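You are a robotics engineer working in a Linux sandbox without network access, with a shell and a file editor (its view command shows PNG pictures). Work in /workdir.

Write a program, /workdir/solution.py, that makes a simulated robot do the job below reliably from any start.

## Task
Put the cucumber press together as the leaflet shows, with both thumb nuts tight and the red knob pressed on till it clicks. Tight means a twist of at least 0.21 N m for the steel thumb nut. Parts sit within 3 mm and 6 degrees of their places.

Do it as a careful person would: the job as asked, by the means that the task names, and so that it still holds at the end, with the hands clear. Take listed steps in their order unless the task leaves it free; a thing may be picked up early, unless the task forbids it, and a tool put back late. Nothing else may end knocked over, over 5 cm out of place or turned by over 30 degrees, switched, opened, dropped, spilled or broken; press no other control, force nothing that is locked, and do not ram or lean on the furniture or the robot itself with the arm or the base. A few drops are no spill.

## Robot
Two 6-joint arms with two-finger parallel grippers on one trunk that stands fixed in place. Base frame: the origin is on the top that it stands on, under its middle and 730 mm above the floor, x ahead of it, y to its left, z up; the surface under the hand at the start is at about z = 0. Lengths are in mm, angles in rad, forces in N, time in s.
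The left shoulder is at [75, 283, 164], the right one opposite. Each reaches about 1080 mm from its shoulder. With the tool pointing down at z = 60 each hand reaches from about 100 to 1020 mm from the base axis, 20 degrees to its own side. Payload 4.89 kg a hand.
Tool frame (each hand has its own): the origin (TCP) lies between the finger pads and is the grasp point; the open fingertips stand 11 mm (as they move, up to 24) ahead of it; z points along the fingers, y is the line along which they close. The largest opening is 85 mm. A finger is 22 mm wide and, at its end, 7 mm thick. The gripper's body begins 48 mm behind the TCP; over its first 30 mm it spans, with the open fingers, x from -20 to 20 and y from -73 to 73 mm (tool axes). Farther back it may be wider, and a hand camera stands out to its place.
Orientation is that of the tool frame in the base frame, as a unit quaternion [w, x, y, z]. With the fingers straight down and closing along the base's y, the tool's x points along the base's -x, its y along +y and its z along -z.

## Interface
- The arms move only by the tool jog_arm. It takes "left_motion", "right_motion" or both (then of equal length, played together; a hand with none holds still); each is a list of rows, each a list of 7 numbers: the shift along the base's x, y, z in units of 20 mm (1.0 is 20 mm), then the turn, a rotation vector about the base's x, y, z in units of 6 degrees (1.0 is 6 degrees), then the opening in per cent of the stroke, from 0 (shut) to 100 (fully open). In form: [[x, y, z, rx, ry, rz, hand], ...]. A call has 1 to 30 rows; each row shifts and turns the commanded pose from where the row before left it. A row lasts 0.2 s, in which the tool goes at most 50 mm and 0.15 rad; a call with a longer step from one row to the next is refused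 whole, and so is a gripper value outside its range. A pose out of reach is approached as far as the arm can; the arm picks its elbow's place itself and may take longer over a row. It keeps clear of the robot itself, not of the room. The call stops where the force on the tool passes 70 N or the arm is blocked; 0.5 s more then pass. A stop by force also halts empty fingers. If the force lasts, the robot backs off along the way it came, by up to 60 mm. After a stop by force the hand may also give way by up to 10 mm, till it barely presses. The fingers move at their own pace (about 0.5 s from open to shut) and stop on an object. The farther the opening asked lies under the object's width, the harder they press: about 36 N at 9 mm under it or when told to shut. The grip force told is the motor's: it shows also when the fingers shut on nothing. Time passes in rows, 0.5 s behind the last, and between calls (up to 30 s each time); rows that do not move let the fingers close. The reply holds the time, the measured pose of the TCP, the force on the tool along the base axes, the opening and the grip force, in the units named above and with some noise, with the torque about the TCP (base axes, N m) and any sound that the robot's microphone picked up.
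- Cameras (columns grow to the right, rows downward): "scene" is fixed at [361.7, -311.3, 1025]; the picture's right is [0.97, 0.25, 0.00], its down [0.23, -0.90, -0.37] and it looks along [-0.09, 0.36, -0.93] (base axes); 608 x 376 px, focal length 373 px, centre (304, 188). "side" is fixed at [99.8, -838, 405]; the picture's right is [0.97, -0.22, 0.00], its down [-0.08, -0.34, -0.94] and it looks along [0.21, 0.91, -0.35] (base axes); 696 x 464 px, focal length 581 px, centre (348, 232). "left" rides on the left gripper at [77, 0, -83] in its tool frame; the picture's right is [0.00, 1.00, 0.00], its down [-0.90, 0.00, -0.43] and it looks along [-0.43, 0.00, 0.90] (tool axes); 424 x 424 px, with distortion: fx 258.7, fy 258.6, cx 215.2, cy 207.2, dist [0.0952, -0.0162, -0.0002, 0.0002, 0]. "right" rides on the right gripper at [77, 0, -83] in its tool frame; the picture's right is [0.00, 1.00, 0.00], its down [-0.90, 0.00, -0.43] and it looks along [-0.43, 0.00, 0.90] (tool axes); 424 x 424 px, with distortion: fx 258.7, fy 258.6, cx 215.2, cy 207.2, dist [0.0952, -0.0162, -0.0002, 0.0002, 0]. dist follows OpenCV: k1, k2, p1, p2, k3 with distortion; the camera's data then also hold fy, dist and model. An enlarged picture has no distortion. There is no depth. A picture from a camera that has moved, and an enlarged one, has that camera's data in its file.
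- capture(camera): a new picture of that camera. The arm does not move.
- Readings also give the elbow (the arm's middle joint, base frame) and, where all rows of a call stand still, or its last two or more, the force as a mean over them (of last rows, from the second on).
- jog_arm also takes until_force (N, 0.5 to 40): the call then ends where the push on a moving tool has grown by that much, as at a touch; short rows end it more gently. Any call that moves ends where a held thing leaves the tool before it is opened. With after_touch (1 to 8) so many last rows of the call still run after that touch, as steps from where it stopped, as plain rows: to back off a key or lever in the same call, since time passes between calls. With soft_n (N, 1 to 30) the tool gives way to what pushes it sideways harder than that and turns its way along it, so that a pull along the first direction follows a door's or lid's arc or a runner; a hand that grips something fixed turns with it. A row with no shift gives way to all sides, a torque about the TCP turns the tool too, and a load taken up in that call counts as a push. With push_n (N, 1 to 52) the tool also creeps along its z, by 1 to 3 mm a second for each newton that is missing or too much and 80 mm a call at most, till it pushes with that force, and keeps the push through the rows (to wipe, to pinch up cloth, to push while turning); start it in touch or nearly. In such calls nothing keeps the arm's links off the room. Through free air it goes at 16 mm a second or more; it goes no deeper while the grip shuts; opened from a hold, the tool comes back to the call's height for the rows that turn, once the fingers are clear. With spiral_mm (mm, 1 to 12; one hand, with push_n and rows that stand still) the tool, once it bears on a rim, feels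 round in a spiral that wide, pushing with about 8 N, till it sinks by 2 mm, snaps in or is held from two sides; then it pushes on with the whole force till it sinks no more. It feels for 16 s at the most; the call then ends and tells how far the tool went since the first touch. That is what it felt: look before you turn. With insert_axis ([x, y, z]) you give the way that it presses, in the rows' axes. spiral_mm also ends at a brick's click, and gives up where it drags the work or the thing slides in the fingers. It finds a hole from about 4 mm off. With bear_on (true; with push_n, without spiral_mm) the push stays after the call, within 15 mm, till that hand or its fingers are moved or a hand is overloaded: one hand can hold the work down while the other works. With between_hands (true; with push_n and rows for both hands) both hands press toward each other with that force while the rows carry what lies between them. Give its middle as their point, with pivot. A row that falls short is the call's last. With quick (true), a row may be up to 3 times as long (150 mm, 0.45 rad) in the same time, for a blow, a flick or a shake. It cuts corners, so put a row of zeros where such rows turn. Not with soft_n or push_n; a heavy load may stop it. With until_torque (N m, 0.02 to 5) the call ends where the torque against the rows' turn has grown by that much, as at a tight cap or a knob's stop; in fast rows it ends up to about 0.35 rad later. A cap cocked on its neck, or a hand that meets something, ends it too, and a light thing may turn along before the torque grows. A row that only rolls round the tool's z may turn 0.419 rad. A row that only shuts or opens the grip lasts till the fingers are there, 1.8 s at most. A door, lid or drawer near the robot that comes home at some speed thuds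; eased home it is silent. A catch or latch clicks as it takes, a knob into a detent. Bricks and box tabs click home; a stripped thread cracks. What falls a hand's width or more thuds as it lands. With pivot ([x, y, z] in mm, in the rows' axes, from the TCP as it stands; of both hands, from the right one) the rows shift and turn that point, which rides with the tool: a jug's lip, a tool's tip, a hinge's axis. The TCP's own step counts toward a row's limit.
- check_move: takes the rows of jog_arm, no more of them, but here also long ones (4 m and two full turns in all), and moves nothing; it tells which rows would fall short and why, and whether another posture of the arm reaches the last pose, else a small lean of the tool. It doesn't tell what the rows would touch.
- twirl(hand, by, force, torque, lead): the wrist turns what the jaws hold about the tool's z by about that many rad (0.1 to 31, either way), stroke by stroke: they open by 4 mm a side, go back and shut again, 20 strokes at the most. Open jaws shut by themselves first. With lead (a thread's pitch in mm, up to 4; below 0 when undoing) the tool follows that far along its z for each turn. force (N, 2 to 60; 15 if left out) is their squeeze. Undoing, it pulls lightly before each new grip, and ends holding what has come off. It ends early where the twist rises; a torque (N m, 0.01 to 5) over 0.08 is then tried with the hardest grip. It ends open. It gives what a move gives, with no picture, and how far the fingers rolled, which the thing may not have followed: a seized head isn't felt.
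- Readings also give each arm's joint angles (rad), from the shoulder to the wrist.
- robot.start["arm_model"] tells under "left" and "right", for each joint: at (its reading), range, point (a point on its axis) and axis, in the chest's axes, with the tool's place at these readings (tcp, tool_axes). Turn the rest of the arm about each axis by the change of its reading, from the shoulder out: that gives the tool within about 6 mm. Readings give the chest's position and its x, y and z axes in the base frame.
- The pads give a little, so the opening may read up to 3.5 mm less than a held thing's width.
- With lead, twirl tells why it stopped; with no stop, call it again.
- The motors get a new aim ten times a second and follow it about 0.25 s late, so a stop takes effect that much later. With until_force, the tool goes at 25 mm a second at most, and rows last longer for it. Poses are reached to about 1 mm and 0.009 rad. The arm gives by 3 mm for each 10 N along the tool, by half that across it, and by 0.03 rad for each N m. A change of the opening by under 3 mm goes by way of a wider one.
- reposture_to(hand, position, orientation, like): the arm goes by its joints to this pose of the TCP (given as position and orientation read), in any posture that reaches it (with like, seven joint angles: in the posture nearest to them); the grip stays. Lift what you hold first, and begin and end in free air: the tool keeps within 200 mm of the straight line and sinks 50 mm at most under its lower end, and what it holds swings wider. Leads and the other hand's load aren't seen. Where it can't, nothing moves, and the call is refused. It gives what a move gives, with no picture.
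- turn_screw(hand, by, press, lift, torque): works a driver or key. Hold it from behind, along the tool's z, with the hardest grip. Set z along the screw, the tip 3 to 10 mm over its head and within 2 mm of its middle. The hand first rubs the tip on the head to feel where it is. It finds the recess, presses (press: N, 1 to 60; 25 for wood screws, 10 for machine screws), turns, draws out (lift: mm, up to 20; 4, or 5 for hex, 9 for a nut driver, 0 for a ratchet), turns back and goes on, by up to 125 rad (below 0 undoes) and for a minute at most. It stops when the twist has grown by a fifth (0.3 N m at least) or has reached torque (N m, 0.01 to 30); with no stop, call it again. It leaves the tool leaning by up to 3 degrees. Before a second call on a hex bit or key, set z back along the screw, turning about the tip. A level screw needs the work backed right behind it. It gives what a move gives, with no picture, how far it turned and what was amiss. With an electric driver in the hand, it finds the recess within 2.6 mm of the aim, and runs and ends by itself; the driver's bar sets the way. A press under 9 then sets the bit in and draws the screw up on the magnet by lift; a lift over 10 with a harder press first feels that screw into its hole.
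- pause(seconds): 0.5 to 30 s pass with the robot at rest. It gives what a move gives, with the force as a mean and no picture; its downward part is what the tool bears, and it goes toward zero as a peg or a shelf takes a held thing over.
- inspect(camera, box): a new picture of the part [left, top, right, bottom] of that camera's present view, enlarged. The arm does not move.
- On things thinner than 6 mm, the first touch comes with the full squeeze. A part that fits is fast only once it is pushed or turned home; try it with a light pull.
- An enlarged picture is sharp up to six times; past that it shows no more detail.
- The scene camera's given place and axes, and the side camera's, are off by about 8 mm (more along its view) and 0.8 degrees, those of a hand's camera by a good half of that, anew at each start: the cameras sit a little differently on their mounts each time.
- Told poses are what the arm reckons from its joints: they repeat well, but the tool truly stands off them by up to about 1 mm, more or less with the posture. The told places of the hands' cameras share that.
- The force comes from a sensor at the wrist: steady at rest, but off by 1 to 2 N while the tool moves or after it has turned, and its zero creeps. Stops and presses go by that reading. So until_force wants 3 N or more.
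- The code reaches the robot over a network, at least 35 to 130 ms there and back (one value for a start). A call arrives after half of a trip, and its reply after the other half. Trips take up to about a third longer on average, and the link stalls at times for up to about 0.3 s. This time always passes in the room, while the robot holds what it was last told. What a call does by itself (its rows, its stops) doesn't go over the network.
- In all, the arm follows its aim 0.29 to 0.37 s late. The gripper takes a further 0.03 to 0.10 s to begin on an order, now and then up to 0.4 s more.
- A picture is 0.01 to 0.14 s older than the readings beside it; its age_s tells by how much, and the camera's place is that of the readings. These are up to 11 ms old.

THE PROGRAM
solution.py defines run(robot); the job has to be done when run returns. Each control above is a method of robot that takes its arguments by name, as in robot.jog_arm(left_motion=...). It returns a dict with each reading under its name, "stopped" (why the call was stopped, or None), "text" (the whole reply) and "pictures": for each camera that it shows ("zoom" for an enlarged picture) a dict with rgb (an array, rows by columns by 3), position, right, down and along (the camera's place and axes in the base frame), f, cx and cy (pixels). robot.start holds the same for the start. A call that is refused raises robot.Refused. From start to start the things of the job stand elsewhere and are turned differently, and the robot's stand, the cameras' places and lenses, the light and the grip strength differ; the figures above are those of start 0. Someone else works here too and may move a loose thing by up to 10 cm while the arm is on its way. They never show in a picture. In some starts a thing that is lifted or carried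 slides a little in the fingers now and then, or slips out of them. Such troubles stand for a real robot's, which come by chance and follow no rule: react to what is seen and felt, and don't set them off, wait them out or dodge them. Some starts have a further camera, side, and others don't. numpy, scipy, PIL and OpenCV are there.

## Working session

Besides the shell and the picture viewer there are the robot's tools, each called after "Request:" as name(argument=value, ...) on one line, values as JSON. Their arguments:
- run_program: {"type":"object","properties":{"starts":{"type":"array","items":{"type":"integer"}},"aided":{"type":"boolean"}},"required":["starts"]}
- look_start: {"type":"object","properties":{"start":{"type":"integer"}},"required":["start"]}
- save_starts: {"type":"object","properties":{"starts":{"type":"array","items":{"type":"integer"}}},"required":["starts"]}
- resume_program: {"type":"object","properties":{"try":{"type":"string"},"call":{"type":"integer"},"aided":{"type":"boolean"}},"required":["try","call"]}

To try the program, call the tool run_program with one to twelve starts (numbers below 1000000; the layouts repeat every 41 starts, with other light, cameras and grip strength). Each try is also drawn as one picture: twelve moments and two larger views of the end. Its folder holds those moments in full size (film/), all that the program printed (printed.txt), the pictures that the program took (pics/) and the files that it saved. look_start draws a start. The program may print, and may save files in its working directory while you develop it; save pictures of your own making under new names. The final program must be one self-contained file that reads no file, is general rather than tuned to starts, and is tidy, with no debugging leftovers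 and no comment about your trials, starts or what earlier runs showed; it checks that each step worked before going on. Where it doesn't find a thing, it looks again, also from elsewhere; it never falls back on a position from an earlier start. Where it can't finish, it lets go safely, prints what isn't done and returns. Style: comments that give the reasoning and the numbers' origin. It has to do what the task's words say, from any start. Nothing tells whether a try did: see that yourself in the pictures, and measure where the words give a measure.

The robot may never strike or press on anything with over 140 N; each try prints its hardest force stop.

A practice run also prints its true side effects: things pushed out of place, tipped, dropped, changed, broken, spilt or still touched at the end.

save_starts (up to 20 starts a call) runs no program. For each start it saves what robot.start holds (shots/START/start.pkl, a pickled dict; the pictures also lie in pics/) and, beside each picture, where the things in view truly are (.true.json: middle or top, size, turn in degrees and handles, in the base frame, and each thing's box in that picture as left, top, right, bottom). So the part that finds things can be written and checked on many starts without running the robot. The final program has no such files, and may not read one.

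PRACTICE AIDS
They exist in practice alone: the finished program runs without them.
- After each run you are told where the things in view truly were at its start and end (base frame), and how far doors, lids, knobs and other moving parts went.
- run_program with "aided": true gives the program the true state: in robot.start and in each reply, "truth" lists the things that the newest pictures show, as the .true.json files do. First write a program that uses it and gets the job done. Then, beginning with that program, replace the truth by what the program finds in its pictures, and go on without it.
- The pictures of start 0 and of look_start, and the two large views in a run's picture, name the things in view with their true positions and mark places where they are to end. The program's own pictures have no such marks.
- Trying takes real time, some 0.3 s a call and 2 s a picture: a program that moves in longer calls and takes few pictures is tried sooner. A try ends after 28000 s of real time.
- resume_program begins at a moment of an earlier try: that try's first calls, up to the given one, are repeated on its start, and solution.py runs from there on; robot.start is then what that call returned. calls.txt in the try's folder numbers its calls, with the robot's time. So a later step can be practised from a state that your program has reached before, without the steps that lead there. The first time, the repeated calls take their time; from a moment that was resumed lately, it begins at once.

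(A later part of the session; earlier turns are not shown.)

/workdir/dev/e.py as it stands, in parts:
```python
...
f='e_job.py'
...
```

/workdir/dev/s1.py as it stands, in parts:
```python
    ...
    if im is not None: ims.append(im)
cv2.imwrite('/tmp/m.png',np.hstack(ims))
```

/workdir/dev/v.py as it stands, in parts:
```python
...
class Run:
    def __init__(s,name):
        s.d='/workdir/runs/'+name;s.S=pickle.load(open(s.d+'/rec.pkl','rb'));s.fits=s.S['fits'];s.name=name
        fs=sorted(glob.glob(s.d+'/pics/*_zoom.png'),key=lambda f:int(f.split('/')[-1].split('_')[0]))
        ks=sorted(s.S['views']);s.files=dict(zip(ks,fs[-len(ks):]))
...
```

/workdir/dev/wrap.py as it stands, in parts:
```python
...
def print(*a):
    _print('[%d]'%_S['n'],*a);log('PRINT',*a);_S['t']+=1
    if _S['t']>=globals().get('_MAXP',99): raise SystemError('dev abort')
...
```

Request:
run_program(starts=[136,137,138,139,140,141,142,144,145,146,147,148])

```text
start 136: the program ran to its end; ended at 1062 s after 663 calls; force stops 0; side effects: none; picture: runs/040_start136/film.png
truly, at the start (base frame, mm): press base middle [160.0, -58.0, 76.0], turned -140.0 degrees; juice cup middle [340.0, -36.0, 13.0], turned -26.0 degrees; press shelf middle [338.0, 182.0, 15.0], turned 13.0 degrees; strainer funnel middle [403.0, 64.0, 16.0], turned 99.0 degrees; press barrel middle [400.0, -329.0, 30.0], turned -59.0 degrees; press plunger middle [297.0, -201.0, 47.0], turned -2.0 degrees; press yoke middle [320.0, 263.0, 17.0], turned 13.0 degrees; steel thumb nut middle [242.0, -261.0, 8.0], turned -168.0 degrees; steel thumb nut middle [166.0, -197.0, 8.0], turned 171.0 degrees; palm knob middle [238.0, -391.0, 13.0], turned 161.0 degrees; cucumber press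 leaflet middle [566.0, -52.0, 133.0], turned -89.0 degrees; strainer rest middle [315.0, 70.0, 9.0], turned -90.0 degrees; bar rest middle [330.0, 219.0, 6.0], turned 13.0 degrees; cell cap middle [415.0, -565.0, 13.0], turned -90.0 degrees; cell cap middle [340.0, -565.0, 13.0], turned -90.0 degrees
truly, at the end (base frame, mm): press base middle [159.0, -58.0, 76.0], turned -139.0 degrees; juice cup middle [160.0, -58.0, 25.0], turned -45.0 degrees; press shelf middle [159.0, -57.0, 55.0], turned 41.0 degrees; strainer funnel middle [159.0, -56.0, 58.0], turned 150.0 degrees; press barrel middle [159.0, -56.0, 98.0], turned -53.0 degrees; press plunger middle [159.0, -56.0, 121.0], turned -3.0 degrees; press yoke middle [159.0, -57.0, 134.0], turned 41.0 degrees; steel thumb nut middle [114.0, -97.0, 147.0], turned 167.0 degrees; steel thumb nut middle [205.0, -19.0, 147.0], turned 82.0 degrees; palm knob middle [159.0, -56.0, 170.0], turned 16.0 degrees; strainer rest middle [315.0, 70.0, 9.0], turned -90.0 degrees; bar rest middle [330.0, 219.0, 6.0], turned 13.0 degrees
Setback: the juice cup has been moved.
A thumb nut is tight at 0.28 N m.
A thumb nut is tight at 0.37 N m.
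The knob has clicked.

start 137: the program ran to its end; ended at 925 s after 618 calls; force stops 0; side effects: none; picture: runs/040_start137/film.png
truly, at the start (base frame, mm): press base middle [158.0, -34.0, 76.0], turned 18.0 degrees; juice cup middle [171.0, 101.0, 13.0], turned 88.0 degrees; press shelf middle [365.0, 237.0, 15.0], turned 12.0 degrees; strainer funnel middle [351.0, 3.0, 16.0], turned -6.0 degrees; press barrel middle [276.0, -341.0, 30.0], turned -85.0 degrees; press plunger middle [432.0, -359.0, 47.0], turned -112.0 degrees; press yoke middle [348.0, 318.0, 17.0], turned 12.0 degrees; steel thumb nut middle [383.0, -120.0, 8.0], turned -30.0 degrees; steel thumb nut middle [311.0, -230.0, 8.0], turned -171.0 degrees; palm knob middle [243.0, -177.0, 13.0], turned 38.0 degrees; cucumber press leaflet middle [557.0, -75.0, 133.0], turned -91.0 degrees; bar rest middle [358.0, 274.0, 6.0], turned 12.0 degrees; strainer rest middle [315.0, 120.0, 9.0], turned -90.0 degrees; cell cap middle [415.0, -515.0, 13.0], turned -90.0 degrees; cell cap middle [340.0, -515.0, 13.0], turned -90.0 degrees
truly, at the end (base frame, mm): press base middle [158.0, -34.0, 76.0], turned 17.0 degrees; juice cup middle [158.0, -34.0, 25.0], turned 130.0 degrees; press shelf middle [158.0, -34.0, 55.0], turned 17.0 degrees; strainer funnel middle [159.0, -35.0, 58.0], turned -7.0 degrees; press barrel middle [159.0, -35.0, 98.0], turned -124.0 degrees; press plunger middle [158.0, -35.0, 121.0], turned -113.0 degrees; press yoke middle [158.0, -34.0, 134.0], turned -163.0 degrees; steel thumb nut middle [100.0, -52.0, 147.0], turned -7.0 degrees; steel thumb nut middle [215.0, -16.0, 147.0], turned 79.0 degrees; palm knob middle [158.0, -35.0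, 170.0], turned -54.0 degrees; strainer rest middle [315.0, 120.0, 9.0], turned -90.0 degrees; cucumber press leaflet middle [557.0, -75.0, 133.0], turned -91.0 degrees
A thumb nut is tight at 0.32 N m.
A thumb nut is tight at 0.30 N m.
The knob has clicked.

start 138: the program ran to its end; ended at 947 s after 672 calls; force stops 0; side effects: none; picture: runs/040_start138/film.png
truly, at the start (base frame, mm): press base middle [184.0, -184.0, 76.0], turned -173.0 degrees; juice cup middle [239.0, 124.0, 13.0], turned -104.0 degrees; press shelf middle [384.0, 293.0, 15.0], turned 10.0 degrees; strainer funnel middle [153.0, -5.0, 16.0], turned 16.0 degrees; press barrel middle [440.0, -172.0, 30.0], turned -120.0 degrees; press plunger middle [297.0, 25.0, 47.0], turned 97.0 degrees; press yoke middle [370.0, 374.0, 17.0], turned 10.0 degrees; steel thumb nut middle [199.0, -361.0, 8.0], turned -56.0 degrees; steel thumb nut middle [333.0, -255.0, 8.0], turned 168.0 degrees; palm knob middle [329.0, -176.0, 13.0], turned -174.0 degrees; cucumber press leaflet middle [614.0, 0.0, 133.0], turned -90.0 degrees; cell cap middle [465.0, -465.0, 13.0], turned -90.0 degrees; bar rest middle [378.0, 330.0, 6.0], turned 10.0 degrees; strainer rest middle [365.0, 170.0, 9.0], turned -90.0 degrees; cell cap middle [390.0, -465.0, 13.0], turned -90.0 degrees
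truly, at the end (base frame, mm): press base middle [184.0, -184.0, 76.0], turned -173.0 degrees; juice cup middle [185.0, -184.0, 25.0], turned -132.0 degrees; press shelf middle [184.0, -184.0, 55.0], turned -173.0 degrees; strainer funnel middle [185.0, -184.0, 58.0], turned 49.0 degrees; press barrel middle [185.0, -184.0, 98.0], turned -103.0 degrees; press plunger middle [185.0, -184.0, 121.0], turned 74.0 degrees; press yoke middle [184.0, -184.0, 134.0], turned 6.0 degrees; steel thumb nut middle [244.0, -177.0, 147.0], turned -168.0 degrees; steel thumb nut middle [124.0, -191.0, 147.0], turned 151.0 degrees; palm knob middle [185.0, -184.0, 170.0], turned -163.0 degrees; round cell middle [255.0, -465.0, 25.0], turned -90.0 degrees; round cell middle [320.0, -465.0, 25.0], turned -90.0 degrees; cell cap middle [390.0, -465.0, 13.0], turned -90.0 degrees
A thumb nut is tight at 0.33 N m.
A thumb nut is tight at 0.34 N m.
The knob has clicked.

start 139: the program ran to its end; ended at 1091 s after 715 calls; force stops 0; side effects: none; picture: runs/040_start139/film.png
truly, at the start (base frame, mm): press base middle [253.0, 30.0, 76.0], turned -154.0 degrees; juice cup middle [281.0, 168.0, 13.0], turned -70.0 degrees; press shelf middle [358.0, 288.0, 15.0], turned -32.0 degrees; strainer funnel middle [413.0, 51.0, 18.0], turned -57.0 degrees; press barrel middle [253.0, -114.0, 30.0], turned -156.0 degrees; press plunger middle [344.0, -187.0, 47.0], turned 154.0 degrees; press yoke middle [402.0, 358.0, 17.0], turned -32.0 degrees; steel thumb nut middle [197.0, -276.0, 8.0], turned 20.0 degrees; steel thumb nut middle [188.0, -330.0, 8.0], turned -62.0 degrees; palm knob middle [290.0, -309.0, 13.0], turned 30.0 degrees; cucumber press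 leaflet middle [592.0, 43.0, 133.0], turned -91.0 degrees; strainer rest middle [413.0, 51.0, 9.0], turned -57.0 degrees; cell cap middle [465.0, -465.0, 13.0], turned -90.0 degrees; cell cap middle [390.0, -465.0, 13.0], turned -90.0 degrees; bar rest middle [378.0, 320.0, 6.0], turned -32.0 degrees; round cell middle [320.0, -465.0, 25.0], turned -90.0 degrees
truly, at the end (base frame, mm): press base middle [254.0, 30.0, 76.0], turned -155.0 degrees; juice cup middle [254.0, 30.0, 25.0], turned -50.0 degrees; press shelf middle [254.0, 30.0, 55.0], turned -155.0 degrees; strainer funnel middle [254.0, 30.0, 58.0], turned -120.0 degrees; press barrel middle [253.0, 30.0, 98.0], turned -150.0 degrees; press plunger middle [254.0, 30.0, 121.0], turned -155.0 degrees; press yoke middle [254.0, 29.0, 134.0], turned -155.0 degrees; steel thumb nut middle [308.0, 56.0, 147.0], turned 43.0 degrees; steel thumb nut middle [199.0, 4.0, 147.0], turned 10.0 degrees; palm knob middle [254.0, 30.0, 170.0], turned 75.0 degrees; strainer rest middle [413.0, 51.0, 9.0], turned -57.0 degrees; cucumber press leaflet middle [592.0, 43.0, 133.0], turned -91.0 degrees; bar rest middle [379.0, 320.0, 6.0], turned -32.0 degrees
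A thumb nut is tight at 0.34 N m.
A thumb nut is tight at 0.32 N m.
The knob has clicked.

start 140: the program ran to its end; ended at 1046 s after 659 calls; force stops 0; side effects: none; picture: runs/040_start140/film.png
truly, at the start (base frame, mm): press base middle [319.0, -45.0, 76.0], turned -80.0 degrees; juice cup middle [126.0, -128.0, 13.0], turned 6.0 degrees; press shelf middle [311.0, 278.0, 15.0], turned -14.0 degrees; strainer funnel middle [253.0, 172.0, 16.0], turned -105.0 degrees; press barrel middle [162.0, -29.0, 30.0], turned -104.0 degrees; press plunger middle [279.0, -268.0, 47.0], turned 105.0 degrees; press yoke middle [331.0, 359.0, 17.0], turned -14.0 degrees; steel thumb nut middle [449.0, -16.0, 8.0], turned -112.0 degrees; steel thumb nut middle [433.0, -358.0, 8.0], turned 123.0 degrees; palm knob middle [304.0, -353.0, 13.0], turned -33.0 degrees; cucumber press leaflet middle [605.0, 1.0, 133.0], turned -89.0 degrees; strainer rest middle [365.0, 170.0, 9.0], turned -90.0 degrees; bar rest middle [320.0, 315.0, 6.0], turned -14.0 degrees; cell cap middle [465.0, -465.0, 13.0], turned -90.0 degrees; cell cap middle [390.0, -465.0, 13.0], turned -90.0 degrees
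truly, at the end (base frame, mm): press base middle [318.0, -46.0, 76.0], turned -81.0 degrees; juice cup middle [319.0, -45.0, 25.0], turned 5.0 degrees; press shelf middle [318.0, -45.0, 55.0], turned 99.0 degrees; strainer funnel middle [318.0, -45.0, 58.0], turned -151.0 degrees; press barrel middle [317.0, -45.0, 98.0], turned -141.0 degrees; press plunger middle [317.0, -46.0, 121.0], turned 169.0 degrees; press yoke middle [318.0, -45.0, 134.0], turned 99.0 degrees; steel thumb nut middle [328.0, -105.0, 147.0], turned -30.0 degrees; steel thumb nut middle [309.0, 14.0, 147.0], turned -47.0 degrees; palm knob middle [317.0, -46.0, 170.0], turned -119.0 degrees; cucumber press leaflet middle [605.0, 1.0, 133.0], turned -89.0 degrees; strainer rest middle [365.0, 170.0, 9.0], turned -90.0 degrees
Setback: the barrel slipped out of the hand.
A thumb nut is tight at 0.35 N m.
A thumb nut is tight at 0.31 N m.
The knob has clicked.

start 141: the program ran to its end; ended at 1057 s after 732 calls; force stops 0; side effects: none; picture: runs/040_start141/film.png
truly, at the start (base frame, mm): press base middle [254.0, -112.0, 76.0], turned -165.0 degrees; juice cup middle [114.0, 16.0, 13.0], turned 114.0 degrees; press shelf middle [135.0, 149.0, 15.0], turned -15.0 degrees; strainer funnel middle [342.0, 18.0, 16.0], turned 169.0 degrees; press barrel middle [77.0, -181.0, 30.0], turned 52.0 degrees; press plunger middle [200.0, -335.0, 47.0], turned 67.0 degrees; press yoke middle [157.0, 229.0, 17.0], turned -15.0 degrees; steel thumb nut middle [278.0, -367.0, 8.0], turned 12.0 degrees; steel thumb nut middle [219.0, -440.0, 8.0], turned 102.0 degrees; palm knob middle [338.0, -251.0, 13.0], turned -105.0 degrees; cucumber press leaflet middle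 [500.0, -128.0, 133.0], turned -89.0 degrees; cell cap middle [365.0, -565.0, 13.0], turned -90.0 degrees; cell cap middle [290.0, -565.0, 13.0], turned -90.0 degrees; strainer rest middle [265.0, 70.0, 9.0], turned -90.0 degrees; round cell middle [220.0, -565.0, 25.0], turned -90.0 degrees; gear cover middle [280.0, -655.0, 17.0], turned -180.0 degrees
truly, at the end (base frame, mm): press base middle [254.0, -112.0, 76.0], turned -166.0 degrees; juice cup middle [254.0, -111.0, 25.0], turned 2.0 degrees; press shelf middle [255.0, -112.0, 55.0], turned 14.0 degrees; strainer funnel middle [255.0, -112.0, 58.0], turned -153.0 degrees; press barrel middle [255.0, -111.0, 98.0], turned 56.0 degrees; press plunger middle [255.0, -112.0, 121.0], turned 141.0 degrees; press yoke middle [255.0, -112.0, 134.0], turned 14.0 degrees; steel thumb nut middle [196.0, -126.0, 147.0], turned -59.0 degrees; steel thumb nut middle [313.0, -98.0, 147.0], turned -95.0 degrees; palm knob middle [256.0, -111.0, 171.0], turned -81.0 degrees; cucumber press leaflet middle [500.0, -128.0, 133.0], turned -89.0 degrees; strainer rest middle [265.0, 70.0, 9.0], turned -90.0 degrees; bar rest middle [145.0, 185.0, 6.0], turned -15.0 degrees
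A thumb nut is tight at 0.31 N m.
A thumb nut is tight at 0.29 N m.
The knob has clicked.

start 142: the program ran to its end; ended at 1028 s after 705 calls; force stops 0; side effects: none; picture: runs/040_start142/film.png
truly, at the start (base frame, mm): press base middle [174.0, -73.0, 76.0], turned -15.0 degrees; juice cup middle [213.0, 80.0, 13.0], turned -43.0 degrees; press shelf middle [295.0, 188.0, 15.0], turned 7.0 degrees; strainer funnel middle [296.0, -266.0, 16.0], turned -159.0 degrees; press barrel middle [166.0, -246.0, 30.0], turned 131.0 degrees; press plunger middle [357.0, -373.0, 47.0], turned 141.0 degrees; press yoke middle [285.0, 270.0, 17.0], turned 7.0 degrees; steel thumb nut middle [214.0, -412.0, 8.0], turned -6.0 degrees; steel thumb nut middle [263.0, -502.0, 8.0], turned 99.0 degrees; palm knob middle [337.0, -158.0, 13.0], turned 62.0 degrees; cucumber press leaflet middle [554.0, -112.0, 133.0], turned -89.0 degrees; cell cap middle [415.0, -565.0, 13.0], turned -90.0 degrees; strainer rest middle [315.0, 70.0, 9.0], turned -90.0 degrees; cell cap middle [340.0, -565.0, 13.0], turned -90.0 degrees; round cell middle [270.0, -565.0, 25.0], turned -90.0 degrees; bar rest middle [290.0, 225.0, 6.0], turned 7.0 degrees
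truly, at the end (base frame, mm): press base middle [174.0, -73.0, 76.0], turned -16.0 degrees; juice cup middle [174.0, -73.0, 25.0], turned -63.0 degrees; press shelf middle [174.0, -73.0, 55.0], turned 164.0 degrees; strainer funnel middle [174.0, -73.0, 58.0], turned -120.0 degrees; press barrel middle [174.0, -73.0, 98.0], turned 135.0 degrees; press plunger middle [175.0, -72.0, 121.0], turned 121.0 degrees; press yoke middle [174.0, -73.0, 134.0], turned 164.0 degrees; steel thumb nut middle [232.0, -89.0, 147.0], turned -136.0 degrees; steel thumb nut middle [116.0, -57.0, 147.0], turned 104.0 degrees; palm knob middle [175.0, -73.0, 171.0], turned -78.0 degrees; strainer rest middle [315.0, 70.0, 9.0], turned -90.0 degrees; cucumber press leaflet middle [554.0, -112.0, 133.0], turned -89.0 degrees; bar rest middle [290.0, 225.0, 6.0], turned 7.0 degrees
A thumb nut is tight at 0.29 N m.
Setback: the thumb nut has to be stood up and gripped anew.
A thumb nut is tight at 0.31 N m.
The knob has clicked.

start 144: the program ran to its end; ended at 943 s after 617 calls; force stops 0; side effects: none; picture: runs/040_start144/film.png
truly, at the start (base frame, mm): press base middle [295.0, -123.0, 76.0], turned -95.0 degrees; juice cup middle [451.0, 54.0, 13.0], turned 101.0 degrees; press shelf middle [349.0, 203.0, 15.0], turned 18.0 degrees; strainer funnel middle [430.0, -64.0, 16.0], turned 153.0 degrees; press barrel middle [257.0, -339.0, 30.0], turned 170.0 degrees; press plunger middle [467.0, -166.0, 47.0], turned 88.0 degrees; press yoke middle [324.0, 282.0, 17.0], turned 18.0 degrees; steel thumb nut middle [367.0, -319.0, 8.0], turned -86.0 degrees; steel thumb nut middle [227.0, -454.0, 8.0], turned -102.0 degrees; palm knob middle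 [152.0, -74.0, 13.0], turned -143.0 degrees; cucumber press leaflet middle [614.0, -100.0, 133.0], turned -90.0 degrees; cell cap middle [465.0, -565.0, 13.0], turned -90.0 degrees; strainer rest middle [365.0, 70.0, 9.0], turned -90.0 degrees; cell cap middle [390.0, -565.0, 13.0], turned -90.0 degrees; second left window handle middle [779.0, -464.0, 647.0], turned to 0.0 degrees (shut 0.0, open 90.0); round cell middle [320.0, -565.0, 25.0], turned -90.0 degrees
truly, at the end (base frame, mm): press base middle [294.0, -123.0, 76.0], turned -96.0 degrees; juice cup middle [294.0, -123.0, 25.0], turned 115.0 degrees; press shelf middle [293.0, -123.0, 55.0], turned 84.0 degrees; strainer funnel middle [294.0, -123.0, 58.0], turned 122.0 degrees; press barrel middle [294.0, -122.0, 98.0], turned 98.0 degrees; press plunger middle [294.0, -122.0, 121.0], turned 72.0 degrees; press yoke middle [293.0, -123.0, 134.0], turned 84.0 degrees; steel thumb nut middle [287.0, -183.0, 147.0], turned -123.0 degrees; steel thumb nut middle [300.0, -64.0, 147.0], turned 137.0 degrees; palm knob middle [294.0, -122.0, 170.0], turned 97.0 degrees; strainer rest middle [365.0, 70.0, 9.0], turned -90.0 degrees; cucumber press leaflet middle [614.0, -100.0, 133.0], turned -90.0 degrees
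truly, parts that move: second left window handle turns from 0 (shut) to 90 (open) degrees: 0 at the start, 0 to 0 on the way, 0 at the end
A thumb nut is tight at 0.30 N m.
A thumb nut is tight at 0.35 N m.
The knob has clicked.

start 145: the program ran to its end; ended at 1044 s after 687 calls; force stops 0; side effects: none; picture: runs/040_start145/film.png
truly, at the start (base frame, mm): press base middle [322.0, 74.0, 76.0], turned -138.0 degrees; juice cup middle [343.0, 422.0, 13.0], turned 88.0 degrees; press shelf middle [197.0, 304.0, 15.0], turned -2.0 degrees; strainer funnel middle [137.0, 55.0, 16.0], turned -85.0 degrees; press barrel middle [119.0, 193.0, 30.0], turned -54.0 degrees; press plunger middle [336.0, -148.0, 47.0], turned 62.0 degrees; press yoke middle [200.0, 387.0, 17.0], turned -2.0 degrees; steel thumb nut middle [312.0, -60.0, 8.0], turned -162.0 degrees; steel thumb nut middle [185.0, -35.0, 8.0], turned 148.0 degrees; palm knob middle [450.0, -259.0, 13.0], turned 46.0 degrees; cucumber press leaflet middle [544.0, 24.0, 133.0], turned -88.0 degrees; strainer rest middle [315.0, 220.0, 9.0], turned -90.0 degrees; bar rest middle [199.0, 342.0, 6.0], turned -2.0 degrees
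truly, at the end (base frame, mm): press base middle [321.0, 73.0, 76.0], turned -138.0 degrees; juice cup middle [321.0, 73.0, 25.0], turned -155.0 degrees; press shelf middle [322.0, 73.0, 55.0], turned -138.0 degrees; strainer funnel middle [322.0, 74.0, 58.0], turned -3.0 degrees; press barrel middle [322.0, 74.0, 98.0], turned -63.0 degrees; press plunger middle [322.0, 74.0, 121.0], turned 112.0 degrees; press yoke middle [321.0, 74.0, 134.0], turned -138.0 degrees; steel thumb nut middle [366.0, 113.0, 147.0], turned 107.0 degrees; steel thumb nut middle [277.0, 33.0, 147.0], turned -149.0 degrees; palm knob middle [322.0, 74.0, 171.0], turned 6.0 degrees; cucumber press leaflet middle [544.0, 24.0, 133.0], turned -88.0 degrees; strainer rest middle [315.0, 220.0, 9.0], turned -90.0 degrees; bar rest middle [207.0, 342.0, 6.0], turned -6.0 degrees
truly, parts that move: window sash turns from 0 (shut) to 80 (open) degrees: 0 at the start, 0 to 0 on the way, 0 at the end
A thumb nut is tight at 0.33 N m.
A thumb nut is tight at 0.33 N m.
The knob has clicked.

start 146: the program ran to its end; ended at 1308 s after 817 calls; force stops 0; side effects: none; picture: runs/040_start146/film.png
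truly, at the start (base frame, mm): press base middle [138.0, -109.0, 76.0], turned 92.0 degrees; juice cup middle [98.0, 64.0, 13.0], turned 179.0 degrees; press shelf middle [255.0, 166.0, 15.0], turned -14.0 degrees; strainer funnel middle [269.0, 11.0, 18.0], turned -74.0 degrees; press barrel middle [292.0, -300.0, 30.0], turned -178.0 degrees; press plunger middle [263.0, -114.0, 47.0], turned -140.0 degrees; press yoke middle [276.0, 246.0, 17.0], turned -14.0 degrees; steel thumb nut middle [390.0, -198.0, 8.0], turned 101.0 degrees; steel thumb nut middle [352.0, -149.0, 8.0], turned -1.0 degrees; palm knob middle [230.0, -381.0, 13.0], turned 79.0 degrees; cucumber press leaflet middle [536.0, -65.0, 133.0], turned -89.0 degrees; cell cap middle [415.0, -565.0, 13.0], turned -90.0 degrees; bar rest middle [265.0, 203.0, 6.0], turned -14.0 degrees; strainer rest middle [269.0, 11.0, 9.0], turned -74.0 degrees; cell cap middle [340.0, -565.0, 13.0], turned -90.0 degrees
truly, at the end (base frame, mm): press base middle [137.0, -109.0, 76.0], turned 90.0 degrees; juice cup middle [136.0, -109.0, 25.0], turned -135.0 degrees; press shelf middle [137.0, -110.0, 55.0], turned -90.0 degrees; strainer funnel middle [137.0, -109.0, 58.0], turned -140.0 degrees; press barrel middle [137.0, -109.0, 98.0], turned -168.0 degrees; press plunger middle [137.0, -109.0, 121.0], turned 116.0 degrees; press yoke middle [137.0, -110.0, 134.0], turned 90.0 degrees; steel thumb nut middle [136.0, -49.0, 147.0], turned 37.0 degrees; steel thumb nut middle [137.0, -169.0, 147.0], turned -60.0 degrees; palm knob middle [137.0, -109.0, 170.0], turned -14.0 degrees; strainer rest middle [269.0, 11.0, 9.0], turned -74.0 degrees; bar rest middle [265.0, 203.0, 6.0], turned -14.0 degrees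; cucumber press leaflet middle [537.0, -65.0, 133.0], turned -89.0 degrees
A thumb nut is tight at 0.30 N m.
Setback: the thumb nut slipped out of the hand.
Setback: the thumb nut has to be stood up and gripped anew.
Setback: the thumb nut has to be stood up and gripped anew.
A thumb nut is tight at 0.30 N m.
The knob has clicked.

start 147: the program ran to its end; ended at 948 s after 638 calls; force stops 0; side effects: none; picture: runs/040_start147/film.png
truly, at the start (base frame, mm): press base middle [294.0, -121.0, 76.0], turned -98.0 degrees; juice cup middle [172.0, -63.0, 13.0], turned 68.0 degrees; press shelf middle [299.0, 177.0, 15.0], turned 4.0 degrees; strainer funnel middle [236.0, 49.0, 16.0], turned 62.0 degrees; press barrel middle [219.0, -278.0, 30.0], turned -59.0 degrees; press plunger middle [471.0, -320.0, 47.0], turned -38.0 degrees; press yoke middle [293.0, 260.0, 17.0], turned 4.0 degrees; steel thumb nut middle [399.0, -348.0, 8.0], turned 52.0 degrees; steel thumb nut middle [395.0, -188.0, 8.0], turned -112.0 degrees; palm knob middle [409.0, -56.0, 13.0], turned -75.0 degrees; cucumber press leaflet middle [569.0, -25.0, 133.0], turned -85.0 degrees; strainer rest middle [365.0, 70.0, 9.0], turned -90.0 degrees; bar rest middle [296.0, 215.0, 6.0], turned 4.0 degrees; cell cap middle [465.0, -565.0, 13.0], turned -90.0 degrees
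truly, at the end (base frame, mm): press base middle [294.0, -122.0, 76.0], turned -99.0 degrees; juice cup middle [295.0, -122.0, 25.0], turned 50.0 degrees; press shelf middle [294.0, -122.0, 55.0], turned -99.0 degrees; strainer funnel middle [295.0, -122.0, 58.0], turned 14.0 degrees; press barrel middle [295.0, -122.0, 98.0], turned -133.0 degrees; press plunger middle [295.0, -122.0, 121.0], turned 10.0 degrees; press yoke middle [295.0, -121.0, 134.0], turned 81.0 degrees; steel thumb nut middle [285.0, -181.0, 147.0], turned 12.0 degrees; steel thumb nut middle [303.0, -62.0, 147.0], turned 118.0 degrees; palm knob middle [295.0, -122.0, 170.0], turned -104.0 degrees; strainer rest middle [365.0, 70.0, 9.0], turned -90.0 degrees; cucumber press leaflet middle [569.0, -25.0, 133.0], turned -85.0 degrees; bar rest middle [296.0, 215.0, 6.0], turned 4.0 degrees
A thumb nut is tight at 0.28 N m.
A thumb nut is tight at 0.31 N m.
The knob has clicked.

start 148: the program ran to its end; ended at 991 s after 653 calls; force stops 0; side effects: none; picture: runs/040_start148/film.png
truly, at the start (base frame, mm): press base middle [174.0, 64.0, 76.0], turned 92.0 degrees; juice cup middle [325.0, -53.0, 13.0], turned 170.0 degrees; press shelf middle [332.0, 289.0, 15.0], turned 12.0 degrees; strainer funnel middle [421.0, 122.0, 18.0], turned -85.0 degrees; press barrel middle [220.0, -137.0, 30.0], turned 65.0 degrees; press plunger middle [282.0, 120.0, 47.0], turned 102.0 degrees; press yoke middle [315.0, 371.0, 17.0], turned 12.0 degrees; steel thumb nut middle [335.0, -148.0, 8.0], turned 71.0 degrees; steel thumb nut middle [412.0, -184.0, 8.0], turned -2.0 degrees; palm knob middle [322.0, -266.0, 13.0], turned -25.0 degrees; cucumber press leaflet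 middle [601.0, -110.0, 133.0], turned -96.0 degrees; bar rest middle [324.0, 327.0, 6.0], turned 12.0 degrees; strainer rest middle [421.0, 122.0, 9.0], turned -85.0 degrees; cell cap middle [465.0, -465.0, 13.0], turned -90.0 degrees
truly, at the end (base frame, mm): press base middle [174.0, 63.0, 76.0], turned 91.0 degrees; juice cup middle [173.0, 63.0, 25.0], turned 161.0 degrees; press shelf middle [174.0, 63.0, 55.0], turned 92.0 degrees; strainer funnel middle [175.0, 64.0, 58.0], turned -138.0 degrees; press barrel middle [174.0, 64.0, 98.0], turned 77.0 degrees; press plunger middle [174.0, 63.0, 121.0], turned -16.0 degrees; press yoke middle [174.0, 63.0, 134.0], turned 91.0 degrees; steel thumb nut middle [175.0, 3.0, 147.0], turned 15.0 degrees; steel thumb nut middle [172.0, 123.0, 147.0], turned -69.0 degrees; palm knob middle [174.0, 63.0, 171.0], turned 121.0 degrees; strainer rest middle [421.0, 122.0, 9.0], turned -85.0 degrees; bar rest middle [324.0, 327.0, 6.0], turned 12.0 degrees
A thumb nut is tight at 0.33 N m.
Setback: the thumb nut has been moved.
A thumb nut is tight at 0.32 N m.
The knob has clicked.
```

```bash
cd /workdir; cp solution.py dev/final_v8.py; python3 - <<'EOF'
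import cv2,glob,numpy as np
ims=[]
for d in sorted(glob.glob('runs/040_*')):
    fs=sorted(glob.glob(d+'/pics/*_zoom.png'),key=lambda f:int(f.split('/')[-1].split('_')[0]))
    im=cv2.imread(sorted(glob.glob(d+'/film/*'))[-1]);im=cv2.resize(im,(336,210),interpolation=cv2.INTER_AREA)
    cv2.putText(im,d[-3:],(3,14),0,0.5,(0,255,255),1);ims.append(im)
cv2.imwrite('/tmp/m.png',np.vstack([np.hstack(ims[i:i+4]) for i in (0,4,8)]))
print(cv2.imread('runs/040_start146/film.png').shape)
EOF
```

```text
(1000, 1280, 3)
```

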